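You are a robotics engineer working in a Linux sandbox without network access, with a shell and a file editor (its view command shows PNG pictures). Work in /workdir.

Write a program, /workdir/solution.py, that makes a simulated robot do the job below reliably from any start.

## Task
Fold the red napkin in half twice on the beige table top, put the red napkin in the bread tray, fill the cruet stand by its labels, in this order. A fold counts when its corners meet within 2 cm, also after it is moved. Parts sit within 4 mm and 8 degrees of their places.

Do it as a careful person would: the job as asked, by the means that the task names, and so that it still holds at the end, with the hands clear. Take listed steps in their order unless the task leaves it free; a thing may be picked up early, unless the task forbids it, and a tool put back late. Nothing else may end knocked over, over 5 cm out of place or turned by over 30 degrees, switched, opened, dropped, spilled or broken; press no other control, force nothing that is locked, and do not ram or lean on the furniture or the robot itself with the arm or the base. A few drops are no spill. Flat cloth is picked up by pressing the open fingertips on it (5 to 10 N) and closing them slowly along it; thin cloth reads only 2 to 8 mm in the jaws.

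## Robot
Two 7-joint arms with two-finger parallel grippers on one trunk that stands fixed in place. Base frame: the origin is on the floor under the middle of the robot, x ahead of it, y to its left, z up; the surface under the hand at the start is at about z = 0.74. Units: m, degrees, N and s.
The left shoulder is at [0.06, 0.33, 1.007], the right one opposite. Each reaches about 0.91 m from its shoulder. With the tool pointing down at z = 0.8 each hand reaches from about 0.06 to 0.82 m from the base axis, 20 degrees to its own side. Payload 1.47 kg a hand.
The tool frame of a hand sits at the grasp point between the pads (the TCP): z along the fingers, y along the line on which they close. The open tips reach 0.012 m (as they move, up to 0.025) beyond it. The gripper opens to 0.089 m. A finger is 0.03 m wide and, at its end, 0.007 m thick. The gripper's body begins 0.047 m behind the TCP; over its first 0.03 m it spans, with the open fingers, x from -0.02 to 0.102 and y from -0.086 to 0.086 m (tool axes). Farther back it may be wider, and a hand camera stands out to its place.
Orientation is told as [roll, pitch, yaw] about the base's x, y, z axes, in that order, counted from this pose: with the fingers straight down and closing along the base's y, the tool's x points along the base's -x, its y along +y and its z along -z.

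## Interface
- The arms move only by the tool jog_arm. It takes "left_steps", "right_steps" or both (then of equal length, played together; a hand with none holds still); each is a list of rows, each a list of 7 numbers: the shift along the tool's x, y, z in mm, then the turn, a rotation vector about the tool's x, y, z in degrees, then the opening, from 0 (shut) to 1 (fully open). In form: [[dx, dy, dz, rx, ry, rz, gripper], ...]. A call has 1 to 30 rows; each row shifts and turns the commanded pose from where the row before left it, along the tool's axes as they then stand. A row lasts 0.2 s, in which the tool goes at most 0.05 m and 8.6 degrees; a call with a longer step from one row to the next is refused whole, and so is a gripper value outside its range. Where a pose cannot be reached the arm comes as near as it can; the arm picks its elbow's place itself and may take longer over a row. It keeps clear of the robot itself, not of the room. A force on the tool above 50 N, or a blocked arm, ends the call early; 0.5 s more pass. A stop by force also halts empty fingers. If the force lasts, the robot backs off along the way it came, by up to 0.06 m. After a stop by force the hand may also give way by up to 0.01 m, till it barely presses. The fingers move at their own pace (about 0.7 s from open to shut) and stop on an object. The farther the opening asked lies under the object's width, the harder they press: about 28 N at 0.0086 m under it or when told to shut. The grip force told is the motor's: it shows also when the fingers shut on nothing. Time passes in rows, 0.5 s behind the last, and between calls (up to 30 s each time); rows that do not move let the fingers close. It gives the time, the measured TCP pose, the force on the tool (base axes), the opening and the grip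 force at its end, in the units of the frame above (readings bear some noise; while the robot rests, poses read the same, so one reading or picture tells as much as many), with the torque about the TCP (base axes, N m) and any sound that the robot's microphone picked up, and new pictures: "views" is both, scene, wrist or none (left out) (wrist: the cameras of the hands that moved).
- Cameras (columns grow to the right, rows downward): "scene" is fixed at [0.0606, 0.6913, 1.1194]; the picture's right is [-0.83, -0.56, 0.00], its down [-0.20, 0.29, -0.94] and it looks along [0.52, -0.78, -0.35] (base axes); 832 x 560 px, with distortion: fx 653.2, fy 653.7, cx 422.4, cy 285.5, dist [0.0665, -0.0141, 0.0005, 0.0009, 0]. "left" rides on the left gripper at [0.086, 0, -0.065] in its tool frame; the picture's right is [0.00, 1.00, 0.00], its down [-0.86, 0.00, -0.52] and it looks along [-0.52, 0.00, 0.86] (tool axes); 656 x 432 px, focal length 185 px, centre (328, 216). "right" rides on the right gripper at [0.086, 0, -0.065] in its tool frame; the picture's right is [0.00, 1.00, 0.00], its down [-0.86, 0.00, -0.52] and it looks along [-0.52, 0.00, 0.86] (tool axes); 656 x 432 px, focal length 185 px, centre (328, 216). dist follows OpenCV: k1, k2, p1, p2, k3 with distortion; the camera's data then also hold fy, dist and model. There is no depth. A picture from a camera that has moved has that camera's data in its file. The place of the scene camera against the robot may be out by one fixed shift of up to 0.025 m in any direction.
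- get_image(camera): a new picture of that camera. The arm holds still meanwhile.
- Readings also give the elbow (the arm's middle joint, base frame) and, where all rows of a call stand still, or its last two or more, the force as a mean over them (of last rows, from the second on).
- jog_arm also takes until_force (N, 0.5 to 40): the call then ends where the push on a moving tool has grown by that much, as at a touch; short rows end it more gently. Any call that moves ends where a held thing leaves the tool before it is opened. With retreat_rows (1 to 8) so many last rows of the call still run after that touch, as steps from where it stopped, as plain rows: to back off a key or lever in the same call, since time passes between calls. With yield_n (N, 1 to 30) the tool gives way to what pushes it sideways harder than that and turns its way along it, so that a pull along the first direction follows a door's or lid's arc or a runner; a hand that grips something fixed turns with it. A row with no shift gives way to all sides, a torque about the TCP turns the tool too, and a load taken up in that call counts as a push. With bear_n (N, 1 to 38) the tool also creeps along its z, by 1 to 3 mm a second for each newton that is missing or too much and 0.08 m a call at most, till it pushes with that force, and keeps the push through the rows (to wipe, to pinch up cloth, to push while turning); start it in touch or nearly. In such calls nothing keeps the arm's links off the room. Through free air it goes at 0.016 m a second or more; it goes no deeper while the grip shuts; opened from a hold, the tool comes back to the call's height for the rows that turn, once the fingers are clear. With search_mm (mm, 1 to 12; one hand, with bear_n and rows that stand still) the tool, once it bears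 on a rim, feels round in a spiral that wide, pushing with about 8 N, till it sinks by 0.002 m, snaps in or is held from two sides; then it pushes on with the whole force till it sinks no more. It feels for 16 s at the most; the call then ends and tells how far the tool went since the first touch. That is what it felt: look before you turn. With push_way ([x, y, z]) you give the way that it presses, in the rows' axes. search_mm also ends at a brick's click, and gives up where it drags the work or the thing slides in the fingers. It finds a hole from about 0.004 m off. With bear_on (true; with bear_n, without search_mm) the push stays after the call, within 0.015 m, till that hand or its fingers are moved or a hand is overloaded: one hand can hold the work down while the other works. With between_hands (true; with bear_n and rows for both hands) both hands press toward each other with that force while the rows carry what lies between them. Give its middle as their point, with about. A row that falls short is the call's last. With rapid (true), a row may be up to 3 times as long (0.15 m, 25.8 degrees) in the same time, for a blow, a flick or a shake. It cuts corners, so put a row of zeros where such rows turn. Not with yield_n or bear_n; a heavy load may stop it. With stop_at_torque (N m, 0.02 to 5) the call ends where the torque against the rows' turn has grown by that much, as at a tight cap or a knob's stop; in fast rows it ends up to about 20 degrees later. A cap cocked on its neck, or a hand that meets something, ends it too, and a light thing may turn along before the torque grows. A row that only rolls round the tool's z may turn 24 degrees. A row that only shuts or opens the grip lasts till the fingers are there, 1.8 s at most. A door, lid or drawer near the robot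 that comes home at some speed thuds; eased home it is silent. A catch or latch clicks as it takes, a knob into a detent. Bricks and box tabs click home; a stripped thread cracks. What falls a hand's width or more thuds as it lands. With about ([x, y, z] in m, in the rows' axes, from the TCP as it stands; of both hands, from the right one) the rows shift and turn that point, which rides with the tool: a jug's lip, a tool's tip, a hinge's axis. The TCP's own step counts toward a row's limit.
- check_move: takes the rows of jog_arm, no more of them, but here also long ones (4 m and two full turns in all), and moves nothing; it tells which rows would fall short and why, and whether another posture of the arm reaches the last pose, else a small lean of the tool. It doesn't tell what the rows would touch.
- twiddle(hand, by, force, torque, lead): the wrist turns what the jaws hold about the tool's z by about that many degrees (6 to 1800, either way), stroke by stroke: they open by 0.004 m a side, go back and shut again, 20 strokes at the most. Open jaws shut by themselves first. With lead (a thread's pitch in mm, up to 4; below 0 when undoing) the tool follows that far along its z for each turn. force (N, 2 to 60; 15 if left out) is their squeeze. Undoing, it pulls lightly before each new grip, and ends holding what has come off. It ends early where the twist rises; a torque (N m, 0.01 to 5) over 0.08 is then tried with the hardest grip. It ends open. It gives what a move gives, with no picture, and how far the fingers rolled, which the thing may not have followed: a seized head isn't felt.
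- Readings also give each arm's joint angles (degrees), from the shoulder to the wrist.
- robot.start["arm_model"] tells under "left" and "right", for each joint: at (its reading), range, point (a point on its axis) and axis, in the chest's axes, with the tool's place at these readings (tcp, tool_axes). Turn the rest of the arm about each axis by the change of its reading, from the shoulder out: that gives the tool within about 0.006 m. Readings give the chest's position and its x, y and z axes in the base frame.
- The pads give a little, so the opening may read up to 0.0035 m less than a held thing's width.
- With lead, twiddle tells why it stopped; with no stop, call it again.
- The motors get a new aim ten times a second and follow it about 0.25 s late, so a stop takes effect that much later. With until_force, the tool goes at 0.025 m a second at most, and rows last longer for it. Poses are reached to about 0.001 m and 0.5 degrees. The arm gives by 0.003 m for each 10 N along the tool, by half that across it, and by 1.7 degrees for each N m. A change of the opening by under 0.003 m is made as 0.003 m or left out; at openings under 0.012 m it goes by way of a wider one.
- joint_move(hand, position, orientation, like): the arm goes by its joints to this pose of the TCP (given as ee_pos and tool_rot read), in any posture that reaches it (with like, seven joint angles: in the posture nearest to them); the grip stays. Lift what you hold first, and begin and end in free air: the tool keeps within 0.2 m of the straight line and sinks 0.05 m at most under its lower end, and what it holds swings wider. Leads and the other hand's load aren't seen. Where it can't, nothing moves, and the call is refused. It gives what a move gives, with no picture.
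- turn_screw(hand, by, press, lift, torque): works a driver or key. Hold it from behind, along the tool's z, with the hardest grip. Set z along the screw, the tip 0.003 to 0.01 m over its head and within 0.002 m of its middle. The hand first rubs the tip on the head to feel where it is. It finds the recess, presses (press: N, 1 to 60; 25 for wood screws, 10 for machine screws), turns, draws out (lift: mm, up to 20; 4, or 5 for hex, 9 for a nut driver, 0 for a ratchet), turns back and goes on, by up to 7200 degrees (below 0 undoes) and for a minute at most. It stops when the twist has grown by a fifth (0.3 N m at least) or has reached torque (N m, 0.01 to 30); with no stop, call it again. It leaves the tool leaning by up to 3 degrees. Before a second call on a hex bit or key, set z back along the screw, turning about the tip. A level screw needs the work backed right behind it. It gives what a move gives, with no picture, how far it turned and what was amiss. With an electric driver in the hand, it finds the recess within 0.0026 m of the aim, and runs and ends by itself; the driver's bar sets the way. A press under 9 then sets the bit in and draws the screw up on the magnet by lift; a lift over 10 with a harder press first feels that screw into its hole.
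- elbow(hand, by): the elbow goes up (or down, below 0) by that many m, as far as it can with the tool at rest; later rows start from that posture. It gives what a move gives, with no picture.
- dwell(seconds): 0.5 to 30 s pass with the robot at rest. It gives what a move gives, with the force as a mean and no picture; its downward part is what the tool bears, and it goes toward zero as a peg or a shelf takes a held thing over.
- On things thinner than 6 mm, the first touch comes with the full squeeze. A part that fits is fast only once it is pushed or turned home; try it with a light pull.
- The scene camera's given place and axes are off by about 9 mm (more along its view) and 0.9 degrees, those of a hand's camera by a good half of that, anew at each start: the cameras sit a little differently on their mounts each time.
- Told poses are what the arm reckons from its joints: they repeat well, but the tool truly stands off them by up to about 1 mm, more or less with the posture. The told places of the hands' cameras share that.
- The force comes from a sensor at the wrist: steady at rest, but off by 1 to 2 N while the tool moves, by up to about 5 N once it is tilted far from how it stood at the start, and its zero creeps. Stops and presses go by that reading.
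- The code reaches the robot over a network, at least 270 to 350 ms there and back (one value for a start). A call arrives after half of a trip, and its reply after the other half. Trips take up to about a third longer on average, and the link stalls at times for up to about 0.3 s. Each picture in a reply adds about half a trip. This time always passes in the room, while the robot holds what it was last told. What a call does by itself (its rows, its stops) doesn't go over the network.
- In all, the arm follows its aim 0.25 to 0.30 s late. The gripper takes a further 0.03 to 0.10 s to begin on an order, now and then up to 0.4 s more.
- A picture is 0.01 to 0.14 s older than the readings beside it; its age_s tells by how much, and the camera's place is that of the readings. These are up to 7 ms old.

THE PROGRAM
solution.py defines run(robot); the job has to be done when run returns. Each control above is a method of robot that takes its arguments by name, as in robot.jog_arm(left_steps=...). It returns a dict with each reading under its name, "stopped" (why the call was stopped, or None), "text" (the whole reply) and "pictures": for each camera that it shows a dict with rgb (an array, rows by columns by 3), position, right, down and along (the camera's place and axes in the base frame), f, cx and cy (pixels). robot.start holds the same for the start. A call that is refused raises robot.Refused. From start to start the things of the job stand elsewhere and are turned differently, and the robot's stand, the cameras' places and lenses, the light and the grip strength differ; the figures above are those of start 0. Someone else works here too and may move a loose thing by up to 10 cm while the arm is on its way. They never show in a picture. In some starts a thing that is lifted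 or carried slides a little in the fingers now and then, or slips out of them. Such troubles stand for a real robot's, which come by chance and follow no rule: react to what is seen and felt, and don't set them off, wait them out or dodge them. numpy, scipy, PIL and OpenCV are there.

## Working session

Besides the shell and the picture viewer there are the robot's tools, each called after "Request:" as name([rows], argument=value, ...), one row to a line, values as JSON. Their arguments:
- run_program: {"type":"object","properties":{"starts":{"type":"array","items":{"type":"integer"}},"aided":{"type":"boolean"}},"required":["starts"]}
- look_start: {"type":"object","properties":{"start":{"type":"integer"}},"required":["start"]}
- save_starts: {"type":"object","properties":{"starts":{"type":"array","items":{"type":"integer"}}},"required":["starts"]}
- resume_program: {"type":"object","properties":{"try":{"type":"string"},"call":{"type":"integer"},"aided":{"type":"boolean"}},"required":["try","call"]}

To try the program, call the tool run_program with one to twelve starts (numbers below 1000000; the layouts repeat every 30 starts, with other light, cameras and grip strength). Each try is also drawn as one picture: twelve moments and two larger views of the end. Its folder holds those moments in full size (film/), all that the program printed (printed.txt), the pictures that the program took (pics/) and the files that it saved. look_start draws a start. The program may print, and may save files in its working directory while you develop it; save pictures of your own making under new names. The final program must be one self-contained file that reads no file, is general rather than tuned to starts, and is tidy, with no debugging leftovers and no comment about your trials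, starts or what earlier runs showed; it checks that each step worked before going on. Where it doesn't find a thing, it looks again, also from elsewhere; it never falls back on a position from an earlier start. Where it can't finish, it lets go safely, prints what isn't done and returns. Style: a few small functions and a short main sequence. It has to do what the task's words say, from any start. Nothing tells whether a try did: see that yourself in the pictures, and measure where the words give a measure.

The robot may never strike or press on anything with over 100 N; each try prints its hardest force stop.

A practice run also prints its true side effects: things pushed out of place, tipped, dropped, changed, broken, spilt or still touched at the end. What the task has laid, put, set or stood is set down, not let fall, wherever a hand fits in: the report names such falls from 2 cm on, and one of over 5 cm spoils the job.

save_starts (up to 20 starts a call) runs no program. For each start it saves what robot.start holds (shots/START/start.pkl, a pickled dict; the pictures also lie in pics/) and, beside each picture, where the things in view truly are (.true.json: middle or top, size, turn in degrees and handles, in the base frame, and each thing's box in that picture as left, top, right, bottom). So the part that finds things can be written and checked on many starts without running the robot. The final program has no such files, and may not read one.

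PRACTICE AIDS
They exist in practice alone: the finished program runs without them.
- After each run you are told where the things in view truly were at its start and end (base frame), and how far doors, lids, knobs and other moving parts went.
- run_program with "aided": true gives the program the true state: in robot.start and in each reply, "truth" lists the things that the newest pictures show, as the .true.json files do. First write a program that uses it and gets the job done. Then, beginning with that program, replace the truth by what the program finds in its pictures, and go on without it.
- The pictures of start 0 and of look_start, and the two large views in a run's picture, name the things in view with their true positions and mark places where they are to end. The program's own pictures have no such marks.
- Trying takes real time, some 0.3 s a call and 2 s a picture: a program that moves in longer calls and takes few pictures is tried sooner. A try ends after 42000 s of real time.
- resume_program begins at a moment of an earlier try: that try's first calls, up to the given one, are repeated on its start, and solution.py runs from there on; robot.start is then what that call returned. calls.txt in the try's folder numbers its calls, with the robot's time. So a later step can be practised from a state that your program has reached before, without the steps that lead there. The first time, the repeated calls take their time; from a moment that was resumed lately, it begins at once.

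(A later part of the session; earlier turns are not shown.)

```bash
cd /workdir; cat src/c_find.py src/d_napkin.py
```

```text
# ---------------------------------------------------------------- finding rigid things

SHORT, TALL = 0.062, 0.095
CRUETS = {"salt": SHORT, "pepper": SHORT, "oil": TALL, "vinegar": TALL, "herbs": SHORT}
BODY_COLOURS = {"salt": (-0.14, -0.01, -0.03), "pepper": (-0.85, 0, -0.02), "oil": (-0.5, 0.13, 0.54),
                "vinegar": (-0.75, 0.17, 0.04), "herbs": (-0.68, -0.33, 0.24)}
LABEL_COLOURS = {"salt": (0.01, -0.05, -0.12), "pepper": (-0.4, -0.05, -0.14), "oil": (-0.38, 0.1, 0.78),
                 "vinegar": (-0.33, 0.09, -0.07), "herbs": (-0.18, -0.22, 0.02)}
RING_PITCH, RING_FLOOR, RING_TOP = 0.05, 0.005, 0.025


def edge_score(views, outline):
    """How well outlines follow edges in the views, from 0 to 1; outline(view) gives their points and tangents."""
    total, seen, most = 0, 0, 0
    for view in views:
        points, tangents = outline(view)
        u, v = np.moveaxis(unit(view.project(points + 0.002 * tangents) - view.project(points)), -1, 0)
        uu, uv, vv = np.moveaxis(view.sample(view.slopes, points), -1, 0)
        along = uu * u * u + 2 * uv * u * v + vv * v * v
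        rise = np.maximum(np.sqrt(np.abs(uu + vv - along)) - np.sqrt(np.abs(along)), 0)
        weight = view.sees(points)
        total, seen, most = total + (weight * rise / (rise + 0.08)).sum(-1), seen + weight.sum(-1), points.shape[-2]
    return total / np.maximum(seen, 0.8 * most * min(len(views), 2))


def refine(score, guess, steps):
    """Climb from a guess to the nearest top of score; returns the place and its score."""
    offsets = grid(*[(0, -1, 1, -2, 2)] * len(guess)) * steps
    for scale in (0.5, 0.25, 0.1):
        values = score(guess + scale * offsets)
        guess = guess + scale * offsets[values.argmax()]
    return guess, values.max()


def search(score, middle, reach, steps):
    """The best place within reach of middle, and its score."""
    places = middle + grid(*[np.arange(-r, r + s / 2, s) for r, s in zip(reach, steps)])
    values = np.concatenate([score(places[i:i + 3000]) for i in range(0, len(places), 3000)])
    return max((refine(score, place, steps) for place in places[np.argsort(-values)[:4]]), key=lambda hit: hit[1])


def placed(places, points, directions=False):
    """Points (or directions) of a thing's own frame, for the thing standing at each (x, y, turn)."""
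    turned_points = points @ turned(np.outer(places[:, 2], UP)).mT
    return turned_points if directions else turned_points + np.c_[places[:, :2], np.full(len(places), TABLE_Z)][:, None]


def segments(ends, count):
    """Points and tangents along straight lines."""
    ends = np.array(ends, float)
    points = np.linspace(ends[:, 0], ends[:, 1], count, axis=1)
    return points.reshape(-1, 3), unit(ends[:, 1] - ends[:, 0]).repeat(count, 0)


def circle(centre, radius, count):
    out = np.c_[heading(np.arange(count) * 360 / count), np.zeros(count)]
    return centre + radius * out, np.cross(UP, out)


def find_shape(views, parts, middle, reach, steps):
    """Where a thing with these outline parts stands, as (x, y, turn), and how well it fits there."""
    points, tangents = (np.concatenate(column) for column in zip(*parts))

    def score(places):
        outline = placed(places, points), placed(places, tangents, directions=True)
        return edge_score(views, lambda view: outline)

    return search(score, middle, reach, vec(steps))


def find_table(view):
    """The table's middle, from its near and left edges and the light top within them, and how well it fits there."""
    points, tangents = segments([[(-0.378, 0.34, 0), (-0.378, -0.03, 0)], [(0.1, 0.359, 0), (-0.37, 0.359, 0)]], 25)
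    within = np.concatenate([points + depth * np.cross(UP, tangents) for depth in (0.008, 0.02)])
    dark = np.clip(-2 * view.balance(vec(0.66, 0.05)).colours[..., 0] - 0.4, 0, 1) * view.clear

    def score(places):
        middles = at_height(places, TABLE_Z)[:, None]
        return edge_score([view], lambda _: (middles + points, tangents)) - 2 * view.sample(dark, middles + within).mean(1)

    return search(score, vec(0.63, 0.02), (0.14, 0.14), vec(0.003, 0.003))


def find_tray(views, middle, reach):
    sides = [[turned(turn * UP) @ (0.115, y, 0.035) for y in (-0.09, 0.09)] for turn in range(0, 360, 90)]
    return find_shape(views, [segments(sides, 8)], middle, reach, (0.005, 0.005, 3))


def tray_box(tray):
    return box(vec(tray[:2], TABLE_Z), (0.1, 0.1, 0.018), (0, 0, tray[2]), 0.018)


def slots(stand, x=0.0, z=RING_FLOOR):
    """The five places along the stand, from left to right."""
    return placed(stand[None], np.array([(x, RING_PITCH * (2 - i), z) for i in range(5)]))[0]


def find_stand(views, middle, reach):
    """The stand's middle ring and its turn, from the rims of the rings and the frames of the labels."""
    parts = []
    for y in RING_PITCH * np.arange(-2, 3):
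        parts.append(circle(vec(0, y, RING_TOP), 0.0185, 8))
        parts.append(segments([[(x, y - 0.014, 0.004), (x, y + 0.014, 0.004)] for x in (-0.0265, -0.0405)], 2))
        parts.append(segments([[(-0.03, y + s, 0.004), (-0.037, y + s, 0.004)] for s in (-0.022, 0.022)], 2))
    return find_shape(views, parts, middle, reach, (0.003, 0.003, 1.5))


def read_labels(views, stand):
    """Which ring belongs to each cruet, from the colours of the labels."""
    points = slots(stand, -0.0335, 0.004)[:, None] + np.outer(np.linspace(-0.017, 0.017, 9), vec(heading(stand[2] + 90), 0))
    seen = np.concatenate([view.sees(points) for view in views], 1)
    colours = np.concatenate([view.sample(view.colours, points) for view in views], 1)
    misfit = [(likeness(colours, colour) * seen).sum(1) / np.maximum(seen.sum(1), 1) for colour in LABEL_COLOURS.values()]
    return dict(zip(LABEL_COLOURS, linear_sum_assignment(misfit, maximize=True)[1]))


def likeness(colours, colour):
    return np.exp(-0.5 * norm((colours - colour) / (vec(0.33, 0.07, 0.09) + vec(0, 0.2, 0.2) * np.abs(colour))) ** 2)


def cap_outline(feet, height, wider=0.0):
    """Points and tangents round the caps of cruets that stand with their feet at these points."""
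    points, tangents = circle((height - 0.0045) * UP, (0.0135 if height == SHORT else 0.0085) + wider, 12)
    return feet[:, None] + points, tangents


def cap_contrast(view, feet, height, margin):
    """How much cooler in colour than its surroundings the place of each cap is, from -1 to 1."""
    inner, outer = (view.sample(view.warmth, cap_outline(feet, height, wider)[0]) for wider in (-margin, margin))
    return np.tanh((outer - inner) / 0.12).mean(1)


def cap_fit(view, feet, height):
    """How well a cap seen from close by fits at each place."""
    rim, beside = (edge_score([view], lambda _: cap_outline(feet, height, wider)) for wider in (0, 0.003))
    return cap_contrast(view, feet, height, 0.0015) + rim - 0.5 * beside


def cruet_signs(views, feet, name):
    """How well the cap, the sides and the colour of a cruet show at each place; near views count most."""
    values, weights, height = [], [], CRUETS[name]
    for view in views:
        towards = unit(view.position - feet - 0.04 * UP) * (1, 1, 0)
        levels, across = np.outer(vec(0.28, 0.43, 0.58) * height, UP), 0.0155 * np.cross(UP, unit(towards))
        front = (feet + 0.014 * unit(towards))[:, None] + levels
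        sides = np.concatenate([(feet + side * across)[:, None] + levels for side in (-1, 1)], 1)
        values.append([cap_contrast(view, feet, height, 0.003), edge_score([view], lambda _: (sides, UP)),
                       likeness(view.sample(view.colours, front), BODY_COLOURS[name]).mean(1)])
        slant = view.sees(front).all(1) * np.clip(4 * norm(towards) - 0.5, 0, 1)
        weights.append(np.minimum(0.33 / norm(view.position - feet), 1) ** 2
                       * [view.sees(cap_outline(feet, height, 0.003)[0]).all(1), slant, slant])
    return (np.array(values) * weights).sum(0) / np.maximum(np.sum(weights, 0), 1)


def find_cruets(views, table, stand, rings, tray):
    """The feet of the cruets that stand upright on the table or, partly hidden, in the stand."""
    feet = at_height(table + grid(np.arange(-0.37, 0.22, 0.004), np.arange(-0.35, 0.355, 0.004)), TABLE_Z)
    free = (norm(feet[:, None] - slots(stand)).min(1) > 0.032) & (distance_to(feet + 0.018 * UP, [tray_box(tray)]) > 0.004)
    feet = np.concatenate([feet[free], slots(stand)])
    scores, found = {}, {}
    for name in CRUETS:
        cap, sides, colour = cruet_signs(views, feet, name)
        scores[name] = (1.3 * cap + 0.55 * sides + 0.4 * colour) * np.minimum(colour + 0.6, 1)
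        scores[name][rings[name] - 5] += 0.21
    while scores:
        name = max(scores, key=lambda name: scores[name].max())
        score = scores.pop(name)
        log('  cruet', name, feet[score.argmax()], round(score.max(), 2))
        if score.max() > 0.75:
            found[name] = feet[score.argmax()]
            scores = {other: score * (norm(feet - found[name]) > 0.028) for other, score in scores.items()}
    return found


# ---------------------------------------------------------------- seeing the napkin

SIDE = 0.32


def spread_place(table):
    """Where the napkin is spread: on the table's near left quarter, and nearer its edge if the table is far off."""
    return table + (np.interp(table[0], (0.66, 0.71), (-0.175, -0.198)), 0.17)


def redness(view):
    return view.tones @ np.float32([1, -2, 1])


def cloth_box(views, table):
    """A list with the box round the napkin, if it is in sight."""
    try:
        centre, size, turn = cv2.minAreaRect(np.float32(Napkin(views, table + (-0.15, 0.05)).outline))
    except Failed:
        return []
    return [box(vec(centre, TABLE_Z), vec(size, 0.12) / 2, turn * UP)]


class Napkin:
    """The napkin's outline where all views agree on it, anticlockwise with a point every 2 mm."""

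    def __init__(self, views, middle, z=TABLE_Z + 0.002):
        cells = grid(*[np.arange(-0.3, 0.3, 0.001)] * 2) + middle
        points = np.c_[cells, np.full(len(cells), z)]
        seen = np.array([view.sees(points) for view in views])
        red = np.array([view.sample(redness(view), points) for view in views]) > 0.25
        mask = ((red | ~seen).all(0) & seen.any(0)).reshape(600, 600).astype(np.uint8)
        mask = cv2.morphologyEx(mask, cv2.MORPH_OPEN, np.ones((3, 3)))
        contours = cv2.findContours(mask, cv2.RETR_EXTERNAL, cv2.CHAIN_APPROX_NONE)[0]
        contour = max(contours, key=cv2.contourArea, default=np.zeros((1, 1, 2), np.int32))
        self.area = cv2.contourArea(contour) * 1e-6 / SIDE ** 2
        if self.area < 0.08:
            raise Failed("the napkin is not in sight")
        line = gaussian_filter1d(cells[0] + 0.001 * contour[:, 0, ::-1], 1.5, axis=0, mode="wrap")
        run = np.r_[0, np.cumsum(norm(np.diff(line, axis=0)))]
        self.outline = np.stack([np.interp(np.arange(0, run[-1], 0.002), run, part) for part in line.T], 1)

    def at(self, index):
        return self.outline[index % len(self.outline)]

    def angles(self, span):
        """The inner angle at every point of the outline, measured over span points each way."""
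        ahead, back = (np.roll(self.outline, shift, 0) - self.outline for shift in (-span, span))
        return (bearing(back) - bearing(ahead)) % 360

    def tips(self):
        angles = self.angles(12)
        return np.flatnonzero((angles == minimum_filter1d(angles, 31, mode="wrap")) & (angles < 135))

    def straight_run(self, tip, way):
        """For how many points the outline runs nearly straight on from a tip."""
        points = self.at(tip + way * np.arange(166)) - self.at(tip)
        bulge = np.tril(np.abs(left_of(unit(points)) @ points.T)).max(1)
        return int(np.argmax(np.r_[bulge > 0.004 + 0.03 * norm(points), True])) - 1

    def corner(self, way, among=True):
        """The outermost corner in a direction, where the two edges that lead to it cross."""
        index = np.where(among, self.outline @ way, -np.inf).argmax()
        lines = [(self.at(index + side * np.arange(4, 11)).mean(0), self.at(index + side * np.arange(11, 18)).mean(0))
                 for side in (-1, 1)]
        normals = np.array([left_of(unit(b - a)) for a, b in lines])
        crossing = np.linalg.lstsq(normals, [n @ a for n, (a, b) in zip(normals, lines)])[0]
        return crossing if norm(crossing - self.at(index)) < 0.008 else self.at(index)

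    def square_corner(self, way, among=True):
        """The apex of the right angle that fits best round the outermost tip in a direction, and its distance from the cloth."""
        near = self.at(np.where(among, self.outline @ way, -np.inf).argmax() + np.arange(-22, 23))
        axes = heading(bearing(way) + np.arange(-12, 13, 2)[:, None] + (-45, 45))
        depths = near @ axes.mT
        best = (depths.max(1, keepdims=True) - depths).min(2).mean(1).argmin()
        apex = depths[best].max(0) @ axes[best]
        return apex, norm(near - apex).min()

    def diagonals(self):
        """The directions of the four corners, anticlockwise from the near right one."""
        return heading(wrap(cv2.minAreaRect(np.float32(1000 * self.outline))[2], 0, 90) + vec(-135, -45, 45, 135))

    def corners(self):
        return np.array([self.corner(way) for way in self.diagonals()])

    def square(self):
        """Where the four corners belong, and how much of each is crumpled or tucked away."""
        return map(np.array, zip(*map(self.square_corner, self.diagonals())))

    def crossings(self, point, way):
        """Where a line through the napkin crosses its outline."""
        off, along = np.abs((self.outline - point) @ left_of(way)), (self.outline - self.outline.mean(0)) @ way
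        ends = self.outline[[np.where(side * along > 0, off, 1).argmin() for side in (-1, 1)]]
        return point + np.outer((ends - point) @ way, way)

    def flaws(self):
        """How much the right, far, left and near edges lack at their corners, in length, and in their neighbours' length."""
        apexes, missing = self.square()
        lengths = side_lengths(apexes)
        return (np.maximum(missing, np.roll(missing, -1)) + np.maximum(0.316 - lengths, 0)
                + np.maximum(0.311 - np.minimum(np.roll(lengths, 1), np.roll(lengths, -1)), 0))


def side_lengths(corners):
    return norm(np.roll(corners, -1, 0) - corners)


def overhang(view, point, way):
    """By how much the cloth on the table reaches beyond a point in this direction, within 2 cm."""
    offsets = grid(np.linspace(-0.015, 0.015, 7), np.linspace(-0.02, 0.02, 81))
    red = view.sample(redness(view), at_height(point + offsets @ [left_of(way), way], TABLE_Z + 0.002)) > 0.25
    return np.median(np.where(red, offsets[:, 1], -0.02).reshape(7, -1).max(1))


def top_edge(view, corner, along, inward, z=TABLE_Z + 0.003):
    """How far inside a corner the top layer's edge runs, going by the innermost sharp line in the cloth."""
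    insets, run = np.arange(-0.006, 0.058, 0.0004), np.arange(0, 0.03, 0.0006)
    offsets = insets[:, None] + np.linspace(-0.2, 0.2, 11)[:, None, None] * run
    points = corner + (0.016 + run[:, None]) * along + offsets[..., None] * inward
    shade = view.sample(np.log(view.rgb[..., 0] + 20), at_height(points, z)).mean(-1)
    sharp = np.abs(gaussian_filter1d(shade, 1.6) - gaussian_filter1d(shade, 3.2)).max(0)
    return max(insets[(sharp == maximum_filter1d(sharp, 11)) & (sharp > 0.01) & (insets < 0.053)], default=0)


def open_corner(view, napkin, ways, z):
    """The corners that show where the folded napkin's open sides, facing these ways, meet; the top layer's comes last."""
    tips = napkin.outline[(napkin.outline @ (ways + 0.35 * ways[::-1]).T).argmax(0)]
    outer = (tips @ ways.T).max(0) @ ways
    top = outer - sum(top_edge(view, outer, -along, -out, z) * out for out, along in (ways, ways[::-1]))
    return np.vstack([tips, top])


def lookouts(rig, middle):
    return {hand: arm.in_reach(vec(middle + (0, 0.1 * arm.sign), 1.03, 90 * arm.sign, 0, 0)) for hand, arm in rig.arms.items()}


def gather(rig, middle):
    """Bring both hands, from wherever they are, over the napkin's place."""
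    rig.travel_both(lookouts(rig, middle))


def look_at_napkin(rig, middle):
    """See the napkin from above with both hands; an elbow that has wandered is set square again."""
    poses = lookouts(rig, middle)
    rig.move({hand: dict(to=pose, opening=OPEN) for hand, pose in poses.items()})
    for hand in HANDS:
        if abs(rig.joints(hand)[2]) > 35:
            log('  ELBOW', hand, rig.joints(hand).round())
            rig.travel(hand, poses[hand])
    return Napkin([rig.look(hand) for hand in HANDS], middle)
```

```bash
cd /workdir; cat w/x11.py; cat w/n11.py; cat w/mid.py; cat w/m6.py; cat mk.sh; cat w/ed.py
```

```text
CAP=4700
def spread_mm(): c=np.array(TRUTH['red napkin']['own_corners']); return 1000*norm(c[:,None]-c).max()
def f1_mm(): c=np.array(TRUTH['red napkin']['own_corners'])[LAB]; return 1000*max(norm(c[0]-c[1]),norm(c[2]-c[3]))
def timecap(extra=0):
    if time.time()-_t0>CAP+extra: raise Failed('wall cap')
def seen(rig,sc,middle,ways,floor,tag):
    napkin,corners=inspect(rig,sc,middle,ways,floor); gap=norm(corners[:,None]-corners).max()
    log('GAP',round(1000*gap),((corners-corners[-1])@ways.T*1000).round().tolist(),round(napkin.area,3)); state(tag,ways)
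    rig.move({'left':dict(z=.88)}); return napkin
def cycle(rig,sc,facing,picky):
    ends=spread(rig,sc,facing,picky); timecap(-300)
    hem,sound=first_fold(rig,sc,ends)
    if hem is None: log('F1 abort'); return None,True
    k=START+(c:=CNT.get('c',0)); CNT['c']=c+1
    VAR.update(iron=k%3!=0,taut=k%2); log('F2 start',VAR,'sound',sound)
    state('f1',np.array([heading(wrap(bearing(hem)+90,0,180)),hem]))
    if f1_mm()>60: return hem,False
    if VAR['iron'] or f1_mm()>18: iron_first_fold(rig,sc,hem)
    if f1_mm()>26: return hem,False
    held=pinch_middle(rig,sc,hem)
    if held is None: log('F2 abort'); return hem,False
    fold,op=second_fold(rig,sc,*held); middle=fold+.08*op
    ways=np.array([op,left_of(op)*np.sign(left_of(op)@hem)])
    rig.move({h:dict(z=.92) for h in HANDS}); rig.rest('right')
    napkin=seen(rig,sc,middle,ways,TABLE_Z,'seen')
    if spread_mm()>70: gather(rig,sc.spread); return op,False
    for depth in (.014,.08): iron_across(rig,sc,napkin,ways[1],.055*ways[0],depth,TABLE_Z); state('ironB')
    napkin=seen(rig,sc,middle,ways,TABLE_Z,'seen'); timecap()
    if spread_mm()>40: gather(rig,sc.spread); return op,False
    WAYS[0]=ways=ways@turned((sc.tray[2]+90-bearing(ways[0]))*UP)[:2,:2].T
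    if not put_in_tray(rig,sc,napkin,op): gather(rig,sc.spread); return ways[0],False
    floor=TABLE_Z+.004; napkin=seen(rig,sc,sc.tray[:2],ways,floor,'tray')
    for way,aside,depth,tag in ((0,-.05,.014,'tA2'),(0,.05,.014,'tA1'),(1,.05,.014,'tB1'),(0,.05,.075,'tA3')):
        iron_across(rig,sc,napkin,ways[way],aside*ways[1-way],depth,floor); state(tag)
    seen(rig,sc,sc.tray[:2],ways,floor,'tray'); log('TRAY',round(spread_mm()),'t',rig.reading['time']); timecap(-900)
    take_out(rig,sc,ways.sum(0)); return None,False
def run(robot):
    global WALL
    rig=devrig(robot); spy=rig.robot; WALL=CAP-450
    try:
        spy.tag='cal'; find_bearings(rig)
        sc=make_room(rig,survey(rig)); log('ROOM t',rig.reading['time']); gather(rig,sc.spread); st=None,False
        for j in range(30): st=cycle(rig,sc,*st)
    except Exception: log(traceback.format_exc())
# dry run of the cloth steps with a kinematic stand-in
__name__='x'; exec(open('w/n6.py').read())
def log(*a):
    if a[:1]==('  IRON',): IR.append(''.join(h[0] for h in a[1:]) or '-')
IR=[]
peek=nap=say=log; START=0; TRUTH={}; _t0=time.time(); ROUNDS=1
class Fake(Rig):
    calls=0
    def __init__(s,st):
        s.arms={h:Arm(st,h) for h in HANDS}; s.opening=dict.fromkeys(HANDS,OPEN); s.p={}; s.scene=None; s.bad=[]; s.robot=s; s.w=.05; s.reading=__import__('collections').defaultdict(int)
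    def pose(s,h): return s.p[h].copy()
    def rest(s,h): s.p[h]=vec(.141,-.283,1.3,-60,0,0)
    def width(s,h): return s.w
    def travel(s,h,p): s.p[h]=p
    def joints(s,h): return np.zeros(7)
    def look(s,h): return None
    picture=look
    def move(s,ways,step=.04,**o):
        ways={h:w if isinstance(w,list) else [w] for h,w in ways.items()}
        for pts in itertools.zip_longest(*ways.values(),fillvalue={}):
            a=dict(s.p)
            if 'opening' in pts[0]: s.w=max(pts[0]['opening'],.004)
            for h,p in zip(ways,pts): s.p[h]=waypoint(vec(s.p[h],0),p)[:6]
            for f in (.5,1):
                P={h:a[h]+f*(s.p[h]-a[h]) for h in HANDS}
                for h in ways:
                    arm=s.arms[h]; q,ok=arm.inverse(P[h][None],0); c=arm.clearance(q,.04,furniture(s.scene.table))[0]
                    e=norm(arm.forward(q)[0][0]-P[h][:3]); c2=room_for(*hand_balls(P[h][:3],tool_axes(P[h]),min(s.w,.088)),s.scene.obstacles())
                    if (not ok[0] and (e>.004 or q[0,3]<22)) or c<0 or c2<0: s.bad.append((h[0],(P[h]-vec(s.scene.table,0,0,0,0)).round(2).tolist(),'q',q[0,[3,5,6]].round().tolist(),'e%.0f c%.0f %.0f'%(1e3*e,1e3*c,1e3*c2)))
                    if P[h][2]<.772 and f==1 and o.get('bear_n') and abs(tool_axes(P[h])[2,1])>.08: s.bad.append((h[0],'unlevel',P[h].round(2).tolist()))
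                (l,r),(rr,_)=(hand_balls(P[h][:3],tool_axes(P[h]),.04) for h in HANDS); g=(norm(l[:,None]-rr)-r[:,None]-r).min()
                if g<.02: s.bad.append(('gap',round(float(g),3),P['left'].round(2).tolist(),P['right'].round(2).tolist()))
Real=Napkin
class Shape(Napkin):
    def __init__(s,c,a,b,turn):
        k=c+np.array([(-a,-b),(a,-b),(a,b),(-a,b),(-a,-b)])/2@np.array([heading(turn),heading(turn+90)])
        s.outline=np.concatenate([np.linspace(p,q,int(norm(p-q)/.002),endpoint=False) for p,q in zip(k,k[1:])]); s.area=a*b/SIDE**2
if len(sys.argv)>2: pass
def gather(rig,m): rig.p=lookouts(rig,m)
def state(*a): pass
def Napkin(*a): return AFTER
def free_corners(rig,place,way):
    u=rig.p['left'][:2]-rig.p['right'][:2]; h=.161 if norm(u)>.2 else .08; u=unit(u)
    return np.array([place+.14*way+h*u,place+.14*way-h*u]),0
def overhang(*a): return 0
def lopsided(*a): return vec(.004,.002)
def open_corner(v,n,ways,z): return n.outline.mean(0)+.078*ways.sum(0)-np.array([(0,0),(0,0),SHORT_BY.pop() if SHORT_BY else (0,0)])@ways
VAR=dict(taut=1); WAYS=[np.eye(2)]
def find_tray(v,m,r): return m,1
seen=set()
for s in eval(sys.argv[1]):
    th=L[s]; st=load(f'shots/{s}/start.pkl'); rig=Fake(st); rig.sc=sc=rig.scene=mk(th); rig.out=[]; T=sc.table; sc.spread=spread_place(T); SHORT_BY=[]
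    make_room(rig,sc)
    def home(): rig.p=lookouts(rig,spread_place(T))
    def rep(t):
        if rig.bad: print('  ',t,len(rig.bad),*rig.bad[0], '...',*(rig.bad[-1] if len(rig.bad)>1 else ()))
        rig.bad=[]
    def trim(): rig.bad=[b for b in rig.bad if b[1]!='unlevel' and (b[0]=='gap' or int(b[-1].split()[1][1:])<0 or int(b[-1].split()[0][1:])>4)]
    def lev(): rig.bad=[b for b in rig.bad if b[1]!='unlevel']
    AFTER=sq=Shape(spread_place(T),.322,.322,0)
    home(); e=sound_hem(rig,sc,sq,0) if not os.environ.get('E') else sq.corners()[[int(os.environ['E']),int(os.environ['E'])-3]]; hem,_=first_fold(rig,sc,e); print(s,T,(sc.tray[:2]-T).round(2),'LR'[int(hem[1]<0)]); rep('F1')
    half=Shape(hem_place(T,hem)-.08*hem,.33,.16,FOLD_LINE); look_at_napkin=lambda *a: (home(),half)[1]
    iron_first_fold(rig,sc,hem); rep('iron1')
    held=pinch_middle(rig,sc,hem); rep('mid'); fold,op=second_fold(rig,sc,*held); rep('F2')
    AFTER=n=Shape(fold+.08*op,.16,.16,bearing(op)); ways=np.array([op,left_of(op)*np.sign(left_of(op)@hem)]); rig.move({h:dict(z=.92) for h in HANDS}); rig.rest('right')
    inspect(rig,sc,fold+.08*op,ways,TABLE_Z)
    for depth in (.014,.08): iron_across(rig,sc,n,ways[1],.055*ways[0],depth,TABLE_Z)
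    rep('ironB')
    way=heading(sc.tray[2]-90); ways=ways@turned((sc.tray[2]+90-bearing(ways[0]))*UP)[:2,:2].T
    AFTER=Shape(sc.tray[:2]-.25*way,.155,.15,sc.tray[2]); _w=Fake.width; Fake.width=lambda s,h:.008; put_in_tray(rig,sc,n,op); Fake.width=_w; trim(); rep('in')
    AFTER=n=Shape(sc.tray[:2],.16,.16,sc.tray[2])
    for way,aside,depth in ((0,-.05,.014),(0,.05,.014),(1,.05,.014),(0,.05,.075)): iron_across(rig,sc,n,ways[way],aside*ways[1-way],depth,TABLE_Z+.004)
    trim(); rep('ironT'); print('    ',*IR); IR.clear()
LANDING = [(0.19, 0.14, 2), (0.14, 0.125, 2), (0.085, 0.085, 3), (0.015, 0.02, 5), (0, 0.006, 2)]; SECOND_FOLD_AT = (-0.245, 0.155)
def hem_gaps(view, middle, hem_way):
    """By how much the upper hem of the doubled napkin falls short of the lower one, at its near and its far end."""
    napkin, along = Napkin([view], middle), heading(wrap(bearing(hem_way) + 90, 0, 180))
    return vec([top_edge(view, napkin.corner(hem_way + 0.5 * end), -end, -hem_way) for end in (-along, along)])


def lopsided(view, middle, along, hem_way):
    """By how much the near half of a napkin held at its middle outreaches the far half, along the hem and across it."""
    offsets = grid(np.arange(-0.18, 0.18, 0.001), np.arange(0, 0.13, 0.001))
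    points = at_height(middle + offsets @ [along, hem_way], TABLE_Z + 0.003)
    red = view.sample(cv2.erode(redness(view), np.ones((2, 2))), points) > 0.25
    near, far = offsets[np.where(red[:, None], offsets @ [[-0.5, 0.5], [1, 1]], -1).argmax(0)]
    return vec(-near[0] - far[0], near[1] - far[1])


def middle_line(napkin, hem_way):
    """Both ends of the line that halves the doubled napkin, square to its hem; the end at the hem comes last."""
    along, middle = heading(wrap(bearing(hem_way) + 90, 0, 180)), napkin.outline.mean(0)
    near, far = (napkin.crossings(middle + end * along, hem_way)[1] for end in (-0.11, 0.11))
    along = unit(far - near)
    hem_way = left_of(along) * np.sign(left_of(along) @ hem_way)
    hem = (napkin.outline - near)[(napkin.outline - near) @ hem_way > -0.04] @ along
    return napkin.crossings(near + ((hem.min() + hem.max()) / 2 + 0.001) * along, hem_way)


def lay_back(rig, poses, along):
    """Set down a napkin that was pinched up along its middle, and stroke it flat both ways."""
    rig.move({hand: dict(z=pose[2] + 0.004) for hand, pose in poses.items()})
    let_go(rig, poses, along, 0.075)
    if touch_down(rig, poses, 0.004):
        let_go(rig, poses, -along, 0.075)


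def pinch_middle(rig, scene, hem_way, slack):
    """Pinch up both layers of the doubled napkin along their middle; returns the holds and their line.

    Returns None if the corners of the first fold do not meet, or if no pinch halves both layers evenly.
    """
    hem_hand = HANDS[int(hem_way[1] < 0)]
    leans, aim = ((-13, 8), vec(-0.002, 0.002)) if hem_hand == "left" else ((-3, 13), vec(0.0025, -0.0025))
    for _ in range(3):
        napkin = look_at_napkin(rig, scene.spread)
        if not 0.43 < napkin.area < 0.58:
            return None
        ends = middle_line(napkin, hem_way)
        hem_way = unit(ends[1] - ends[0])
        poses, line, holds = edge_holds(rig, ends, 0, bearing(hem_way) % 180, 0.019, leans)
        rig.move({hand: [dict(to=pose, by=(0, 0, 0.08)), dict(by=(0, 0, -0.04))] for hand, pose in poses.items()})
        rig.robot.tag = 'hover'
        view, along = rig.look(hem_hand), heading(line - 90)
        log('HEMGAPS', hem_gaps(view, ends.mean(0), hem_way)); nap('hover')
        if hem_gaps(view, ends.mean(0), hem_way).max() > 0.018 * slack:
            return None
        ends[1] += np.clip(overhang(view, ends[1], hem_way), -0.008, 0.008) * hem_way
        poses, line, holds = edge_holds(rig, ends + np.outer(aim, along), 0, line, 0.019, leans)
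        log('MID', hem_hand, ends.round(4).tolist(), {h: p.round(4).tolist() for h, p in poses.items()})
        if pinch(rig, poses, STILL, 10, (hem_hand, 0.0021 / slack, 0.005)):
            rig.move({hand: dict(by=(0, 0, 0.025)) for hand in holds})
            middle = np.mean([pose[:2] for pose in poses.values()], 0)
            rig.robot.tag = 'mid'
            longer, wider = lopsided(rig.look(hem_hand), middle, along, hem_way) - (0.004, 0.002)
            log('LOPSIDED', round(1000 * longer), round(1000 * wider)); peek(rig, 'mid'); nap('mid')
            if np.hypot(longer, wider) < 0.017 * slack:
                return holds, line
            lay_back(rig, poses, along)
            aim -= 0.175 * vec(longer + wider, longer)
    return None


def second_mid(rig, scene, holds, line):
    """Lift the doubled napkin, held along its middle, so that its halves hang together, and lay them down.

    Returns the place of the fold and the way that the open end faces.
    """
    along, end = heading(line - 90), scene.table + SECOND_FOLD_AT
    hoist(rig, holds, (line, line), end + 0.21 * along, PINCH_Z + 0.17)
    carry(rig, holds, [(end + ahead * along, PINCH_Z + height, line, rows) for ahead, height, rows in LANDING])
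    peek(rig, 'layA', 'left')
    let_go(rig, holds, opening=0.03)
    return end, along


import sys,glob,re,numpy as np
np.set_printoptions(linewidth=200)
def cs(l): return np.array(eval(l[l.index('[['):l.index(']]')+2]))
f=lambda a:' '.join('%3d'%x for x in a)
skip=sys.argv[2].split(',') if len(sys.argv)>2 else []
for d in sorted(glob.glob(f'runs/{sys.argv[1]}_*')):
    L=open(d+'/log.txt').read().split('\n'); g=''; ir=''
    for i,l in enumerate(L):
        if l.startswith('targets'): tg=l.split('span')[1].split()[0]+'/'+l.split()[-1]
        if l.startswith('F2 start'): print(d[-3:],tg,l[9:].replace('np.',''))
        if 'abort' in l or 'HELD' in l: print(d[-3:],l.strip())
        if l.startswith('MID'): print('   MID',l.split()[1],[m.split()[-1] for m in L[i:i+12] if m[:1]=='#' and 'pinched' in m][:2],*[m for m in L[i:i+14] if m.startswith('LOPS')])
        if l.startswith('GAP'): g='seen '+l.split()[1]
        if l.startswith('  IRON'): ir=''.join(h[0] for h in l.split()[1:]) or '-'
        if l.startswith('ST '):
            c=cs(l); t=l.split()[1]; top=l.split('top')[1].split()[0]
            if t in skip or t in('pre','mid','slid','tgrip'): ir=g=''; continue
            if t in('f1','iron1'): print('   %-6s far %s near %s top %s'%(t,f((c[0]-c[1])[:2]),f((c[3]-c[2])[:2]*[-1,1]),top),ir)
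            elif 'hang' in t: print('   %-6s%3s z'%(t,l.split()[2]),f(c[:,2]-c[:,2].min()),'| s',f(c[:,1]-c[:,1].max()),'| splay',f(c[:,0]-c[:,0].min()))
            else: print('   %-6s%3s o'%(t,l.split()[2]),f(c[:,0]-c[:,0].max()),'| s',f(c[:,1]-c[:,1].max()),'| top',top,ir,g)
            ir=g=''
#!/bin/sh
cd /workdir; cat src/[a-h]_*.py src/dev.py $(for x in "$@"; do echo w/$x.py; done) > solution.py; python3 -c "import solution" && wc -l solution.py
def sub(f,a,b,n=1):
    f='/workdir/src/'+f; s=open(f).read(); assert a in s,(f,a); open(f,'w').write(s.replace(a,b,n))
def cut(f,a,b,new=''):
    f='/workdir/src/'+f; s=open(f).read(); i=s.index(a); j=s.index(b,i) if b else len(s); open(f,'w').write(s[:i]+new+s[j:])
```

```bash
cd /workdir; python3 w/m6.py 037 ironA,ironB,iron1,thang,tA1,tA2,tA3,tB1 | cut -c1-150 | head -150
```

```text
810 0.317/0.0103 {'iron': False, 'taut': 0} sound True
   f1     far  -3  -4 near  21   6 top 9 
   MID left ['0.0019', '0.0032'] LOPSIDED 25 -15
   MID left ['0.0029', '0.0024'] LOPSIDED 25 -15
   hang   30 z  11   0  10   5 | s  -2   0 -26  -9 | splay  22  18   6   0
   layA   34 o  -5   0 -11 -14 | s  -1   0 -31  -6 | top 28  
   free   33 o  -7   0 -10 -13 | s   0  -1 -32  -6 | top 16  
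   seen   33 o -12  -3   0 -13 | s  -3   0 -33 -11 | top 15  seen 24
   seen   40 o -23 -10   0 -15 | s  -1   0 -34 -15 | top 16  seen 51
810 0.28/0.0123 {'iron': True, 'taut': 1} sound False
   f1     far   0  -1 near   4  -7 top 22 
   MID left ['0.0019', '0.0032'] LOPSIDED 7 -12
   MID left ['0.0032', '0.0032'] LOPSIDED 7 -12
   hang   50 z   8   2   0   7 | s   0 -16  -9 -11 | splay  45  50  18   0
   layA   18 o  -7   0  -2  -9 | s   0 -15 -16  -9 | top 28  
   free   18 o  -9   0  -3 -10 | s   0 -15 -13  -8 | top 19  
   seen   18 o -10   0  -2 -10 | s   0 -11 -11  -7 | top 19  seen 7
   seen   36 o -27  -5   0  -8 | s   0 -16 -24 -22 | top 25  seen 77
   laid   33 o -19  -8  -2   0 | s   0 -23 -29 -28 | top 43  
   tray   34 o -19  -8  -1   0 | s   0 -22 -28 -26 | top 26  seen 34
   tray   55 o  -7  -1   0   0 | s   0 -17 -54 -55 | top 35  seen 19
811 0.336/0.0047 {'iron': True, 'taut': 1} sound True
   f1     far  -8   0 near -13  -3 top 17 
   MID left ['0.0104', '0.0027'] LOPSIDED -3 2
   hang   85 z  26   0   0  40 | s  -8 -74 -63   0 | splay  54  13   0  24
   layA  102 o   0  -7 -16 -20 | s  -6 -101 -78   0 | top 31  
   free  103 o   0  -5 -14 -18 | s  -7 -102 -79   0 | top 32  
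   seen  103 o  -4   0 -12 -29 | s  -9 -98 -78   0 | top 29  seen 16
811 0.261/0.0181 {'iron': True, 'taut': 0} sound False
   f1     far -18   9 near  20 -11 top 18 
   MID left ['0.0032', '0.002'] LOPSIDED 1 -1
   hang   58 z  31   0   3   5 | s   0  -5 -10 -11 | splay  50  10   0   0
   layA   32 o -23   0  -1 -13 | s   0  -8 -22 -12 | top 25  
   free   31 o -23   0  -1 -13 | s   0  -8 -22 -12 | top 26  
   seen   29 o -14   0 -12 -18 | s   0 -18 -28 -14 | top 20  seen 70
   seen   30 o -16   0 -12 -18 | s   0 -17 -29 -15 | top 20  seen 69
   laid   27 o -20   0  -3 -15 | s   0  -5 -20 -11 | top 42  
   tray   27 o -20   0  -3 -17 | s   0  -5 -20 -12 | top 33  seen 15
   tray   38 o -15   0   0  -9 | s   0 -11 -35 -27 | top 34  seen 21
811 0.322/0.0049 {'iron': False, 'taut': 1} sound True
   f1     far   2  -2 near  -7   2 top 18 
   MID right ['0.0024', '0.0032'] LOPSIDED -6 4
   hang   48 z   6   0   2  26 | s -14 -12  -8   0 | splay  40  31  10   0
   layA   41 o  -2   0  -9 -39 | s  -9 -11  -9   0 | top 29  
   free   40 o  -3   0  -9 -38 | s  -9 -11  -7   0 | top 24  
   seen   51 o  -4   0  -9 -49 | s -12 -14  -9   0 | top 23  seen 5
   seen   52 o  -3   0  -8 -50 | s -10 -12  -9   0 | top 18  seen 0
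812 0.313/0.012 {'iron': True, 'taut': 0} sound False
   f1     far  10  -7 near   5  -8 top 12 
   MID right ['0.0019', '0.0031'] LOPSIDED 5 16
   hang   26 z   7   5   0   2 | s -16 -21   0  -4 | splay  22  11  15   0
   layA   20 o  -2  -2   0  -6 | s -18 -18   0  -1 | top 24  
   free   20 o  -8  -3   0  -6 | s -14 -18   0  -1 | top 18  
   seen   20 o -10  -5   0  -6 | s -14 -18   0  -1 | top 15  seen 4
   seen   20 o -11  -5   0  -6 | s -13 -17  -2   0 | top 16  seen 5
   laid   22 o -20  -5  -3   0 | s  -9 -19   0  -2 | top 32  
   tray   21 o -20  -4  -2   0 | s -10 -19   0  -3 | top 21  seen 17
   tray   22 o   0  -1  -1   0 | s -12 -21   0  -3 | top 31  seen 7
815 0.322/0.0062 {'iron': True, 'taut': 1} sound True
   f1     far   6  -5 near   0  -5 top 16 
   MID left ['0.0025', '0.002'] LOPSIDED -7 4
   hang   17 z   4   0   2   7 | s  -2  -2   0  -1 | splay  17  15   0   0
   layA   18 o  -2   0  -7 -17 | s  -3   0  -6  -5 | top 24  
   free   21 o   0   0  -7 -20 | s   0  -1  -6  -2 | top 26  
   seen   30 o   0  -5 -18 -29 | s  -4  -4  -7   0 | top 16  seen 72
   seen   23 o  -3   0 -13 -23 | s   0  -9 -14  -7 | top 19  seen 22
   laid   20 o  -3   0  -8 -11 | s   0  -9 -20 -19 | top 50  
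   tray   21 o  -3   0  -8 -12 | s   0  -9 -20 -19 | top 35  seen 5
   tray   49 o   0  -2  -1  -6 | s   0 -13 -49 -47 | top 40  seen 11
815 0.318/0.0043 {'iron': False, 'taut': 0} sound True
   f1     far  -4  -2 near   1  -4 top 18 
   MID right ['0.0027', '0.0027'] LOPSIDED -10 1
   hang   23 z   9   0   5   5 | s  -2   0   0 -10 | splay  21  20  12   0
   layA   22 o  -3   0 -14 -21 | s  -4   0  -5  -6 | top 27  
   free   24 o  -4   0 -15 -23 | s  -5   0  -4  -6 | top 25  
   seen   26 o  -5   0 -16 -25 | s  -8  -4  -3   0 | top 23  seen 5
   seen   25 o  -5   0 -16 -24 | s  -7  -3  -2   0 | top 23  seen 8
   laid   18 o -10   0 -15 -15 | s   0  -1  -6  -7 | top 46  
   tray   19 o -11   0 -15 -16 | s   0   0  -6  -7 | top 29  seen 11
   tray   17 o -11   0  -8  -9 | s   0  -1 -15 -16 | top 28  seen 11
815 0.297/0.0071 {'iron': True, 'taut': 1} sound False
   f1     far   7   3 near   6 -14 top 17 
   MID right ['0.002', '0.0'] LOPSIDED -3 -10
   MID right ['0.0095', '0.0025'] LOPSIDED -3 -10
   hang   57 z  18  15   0  10 | s   0 -11 -22 -26 | splay  40  55  14   0
   layA   28 o  -9  -7   0 -12 | s   0  -8 -26 -22 | top 27  
   free   27 o  -8  -5   0 -13 | s   0  -8 -25 -21 | top 25  
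   seen   27 o  -1   0  -1 -11 | s   0  -5 -23 -14 | top 29  seen 6
   seen   28 o  -2  -1   0 -10 | s   0  -3 -22 -13 | top 22  seen 8
   laid   29 o -13 -10   0  -5 | s   0  -3 -20 -23 | top 61  
   tray   29 o -13 -10   0  -5 | s   0  -4 -21 -24 | top 41  seen 27
   tray   24 o -14 -15   0  -6 | s   0   0  -7  -9 | top 32  seen 18
821 0.312/0.0124 {'iron': True, 'taut': 1} sound False
   f1     far  -8   0 near  18   5 top 15 
   MID right ['0.0029', '0.0032'] LOPSIDED 4 -7
   hang   39 z  19   0   4   9 | s   0  -7 -24 -10 | splay  36  24  25   0
   layA   31 o -13   0 -15 -18 | s   0  -4 -31   0 | top 29  
   free   31 o -13   0 -15 -19 | s   0  -4 -30   0 | top 19  
   seen   31 o -14   0  -8 -19 | s   0  -1 -30  -1 | top 17  seen 7
   seen   34 o -21  -6   0 -21 | s  -3   0 -30 -10 | top 17  seen 32
   laid   31 o -30 -15 -24   0 | s  -1   0 -24  -5 | top 34  
   tray   32 o -30 -15 -24   0 | s  -1   0 -24  -5 | top 31  seen 32
   tray   25 o  -1  -2  -4   0 | s   0  -1 -25  -8 | top 29  seen 20
821 0.318/0.0088 {'iron': False, 'taut': 0} sound True
   f1     far   4   0 near  -2   1 top 20 
   MID right ['0.0019', '0.0035'] LOPSIDED 1 1
   hang   37 z  10   0   0   8 | s   0  -1   0  -2 | splay  37  31  11   0
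   layA   21 o  -3   0  -1 -20 | s  -3   0  -6   0 | top 26  
   free   24 o  -4   0  -2 -24 | s  -3   0  -6   0 | top 23  
   seen   27 o  -2   0  -1 -26 | s -10   0  -6  -7 | top 25  seen 50
   seen   27 o  -4  -2   0 -23 | s  -5   0  -6 -16 | top 17  seen 79
   laid   20 o  -5   0  -1 -20 | s  -4  -2  -1   0 | top 47  
   tray   21 o  -5   0  -2 -21 | s  -5  -2  -2   0 | top 36  seen 38
   tray   38 o   0  -4  -6 -10 | s -22 -19  -5   0 | top 41  seen 114
821 0.329/0.002 {'iron': True, 'taut': 1} sound True
   f1     far  -6  -1 near  -4   1 top 15 
   MID left ['0.0024', '0.0019'] LOPSIDED 12 -9
   hang  203 z  21   0   2  47 | s  -2 -35 -197   0 | splay  32   0   1  16
   layA  239 o  -8   0  -7 -50 | s -32 -65 -235   0 | top 41  
   free  239 o -10   0 -11 -52 | s -31 -64 -235   0 | top 38  
   seen  245 o -34 -11   0 -98 | s -16 -37 -225   0 | top 37  seen 48
823 0.322/0.0051 {'iron': True, 'taut': 1} sound True
   f1     far   3   1 near  -2  -3 top 15 
823 0.324/0.0082 {'iron': True, 'taut': 0} sound True
   f1     far  -6 -36 near   1  -1 top 18 
823 0.325/0.0036 {'iron': False, 'taut': 1} sound True
   f1     far  -7  -7 near   8   0 top 12 
   MID right ['0.0032', '0.0029'] LOPSIDED 2 -6
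   hang   39 z  15   0   2   6 | s  -4   0 -11  -6 | splay  38  20   7   0
   layA   13 o  -7   0  -5 -12 | s  -6   0  -9  -2 | top 26  
   free   14 o  -7   0  -6 -13 | s  -5   0  -7  -1 | top 17  
   seen   32 o  -4   0 -22 -30 | s -10   0 -15 -11 | top 27  seen 48
   seen   32 o  -4   0 -22 -30 | s -10   0 -15 -11 | top 27  seen 48
   laid   14 o  -4   0  -2  -4 | s -13   0  -3   0 | top 41  
   tray   16 o  -7   0  -2  -4 | s -15   0  -4   0 | top 28  seen 14
   tray   20 o   0   0   0  -1 | s  -2   0  -6  -2 | top 26  seen 7
823 0.323/0.0051 {'iron': True, 'taut': 0} sound True
   f1     far -37 -30 near   6 -34 top 20 
823 0.315/0.0231 {'iron': True, 'taut': 1} sound False
   f1     far  -9  -3 near  34  10 top 20 
825 0.32/0.0092 {'iron': False, 'taut': 1} sound True
   f1     far   6  -8 near   3  -2 top 12 
   MID right ['0.0031', '0.0023'] LOPSIDED 8 -2
   hang   30 z  12   0   1   6 | s   0   0  -5  -2 | splay  30  23  12   0
   layA   23 o   0   0  -2 -18 | s -13  -5 -10   0 | top 27  
   free   21 o  -1   0  -3 -17 | s -12  -3  -9   0 | top 21  
   seen   22 o   0   0  -2 -18 | s -12  -4  -9   0 | top 21  seen 2
   seen   20 o  -1   0  -3 -18 | s  -9  -3  -8   0 | top 19  seen 2
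   laid   17 o  -1  -1   0 -11 | s -13  -5 -10   0 | top 41  
   tray   18 o   0   0   0 -10 | s -14  -6 -10   0 | top 31  seen 14
```

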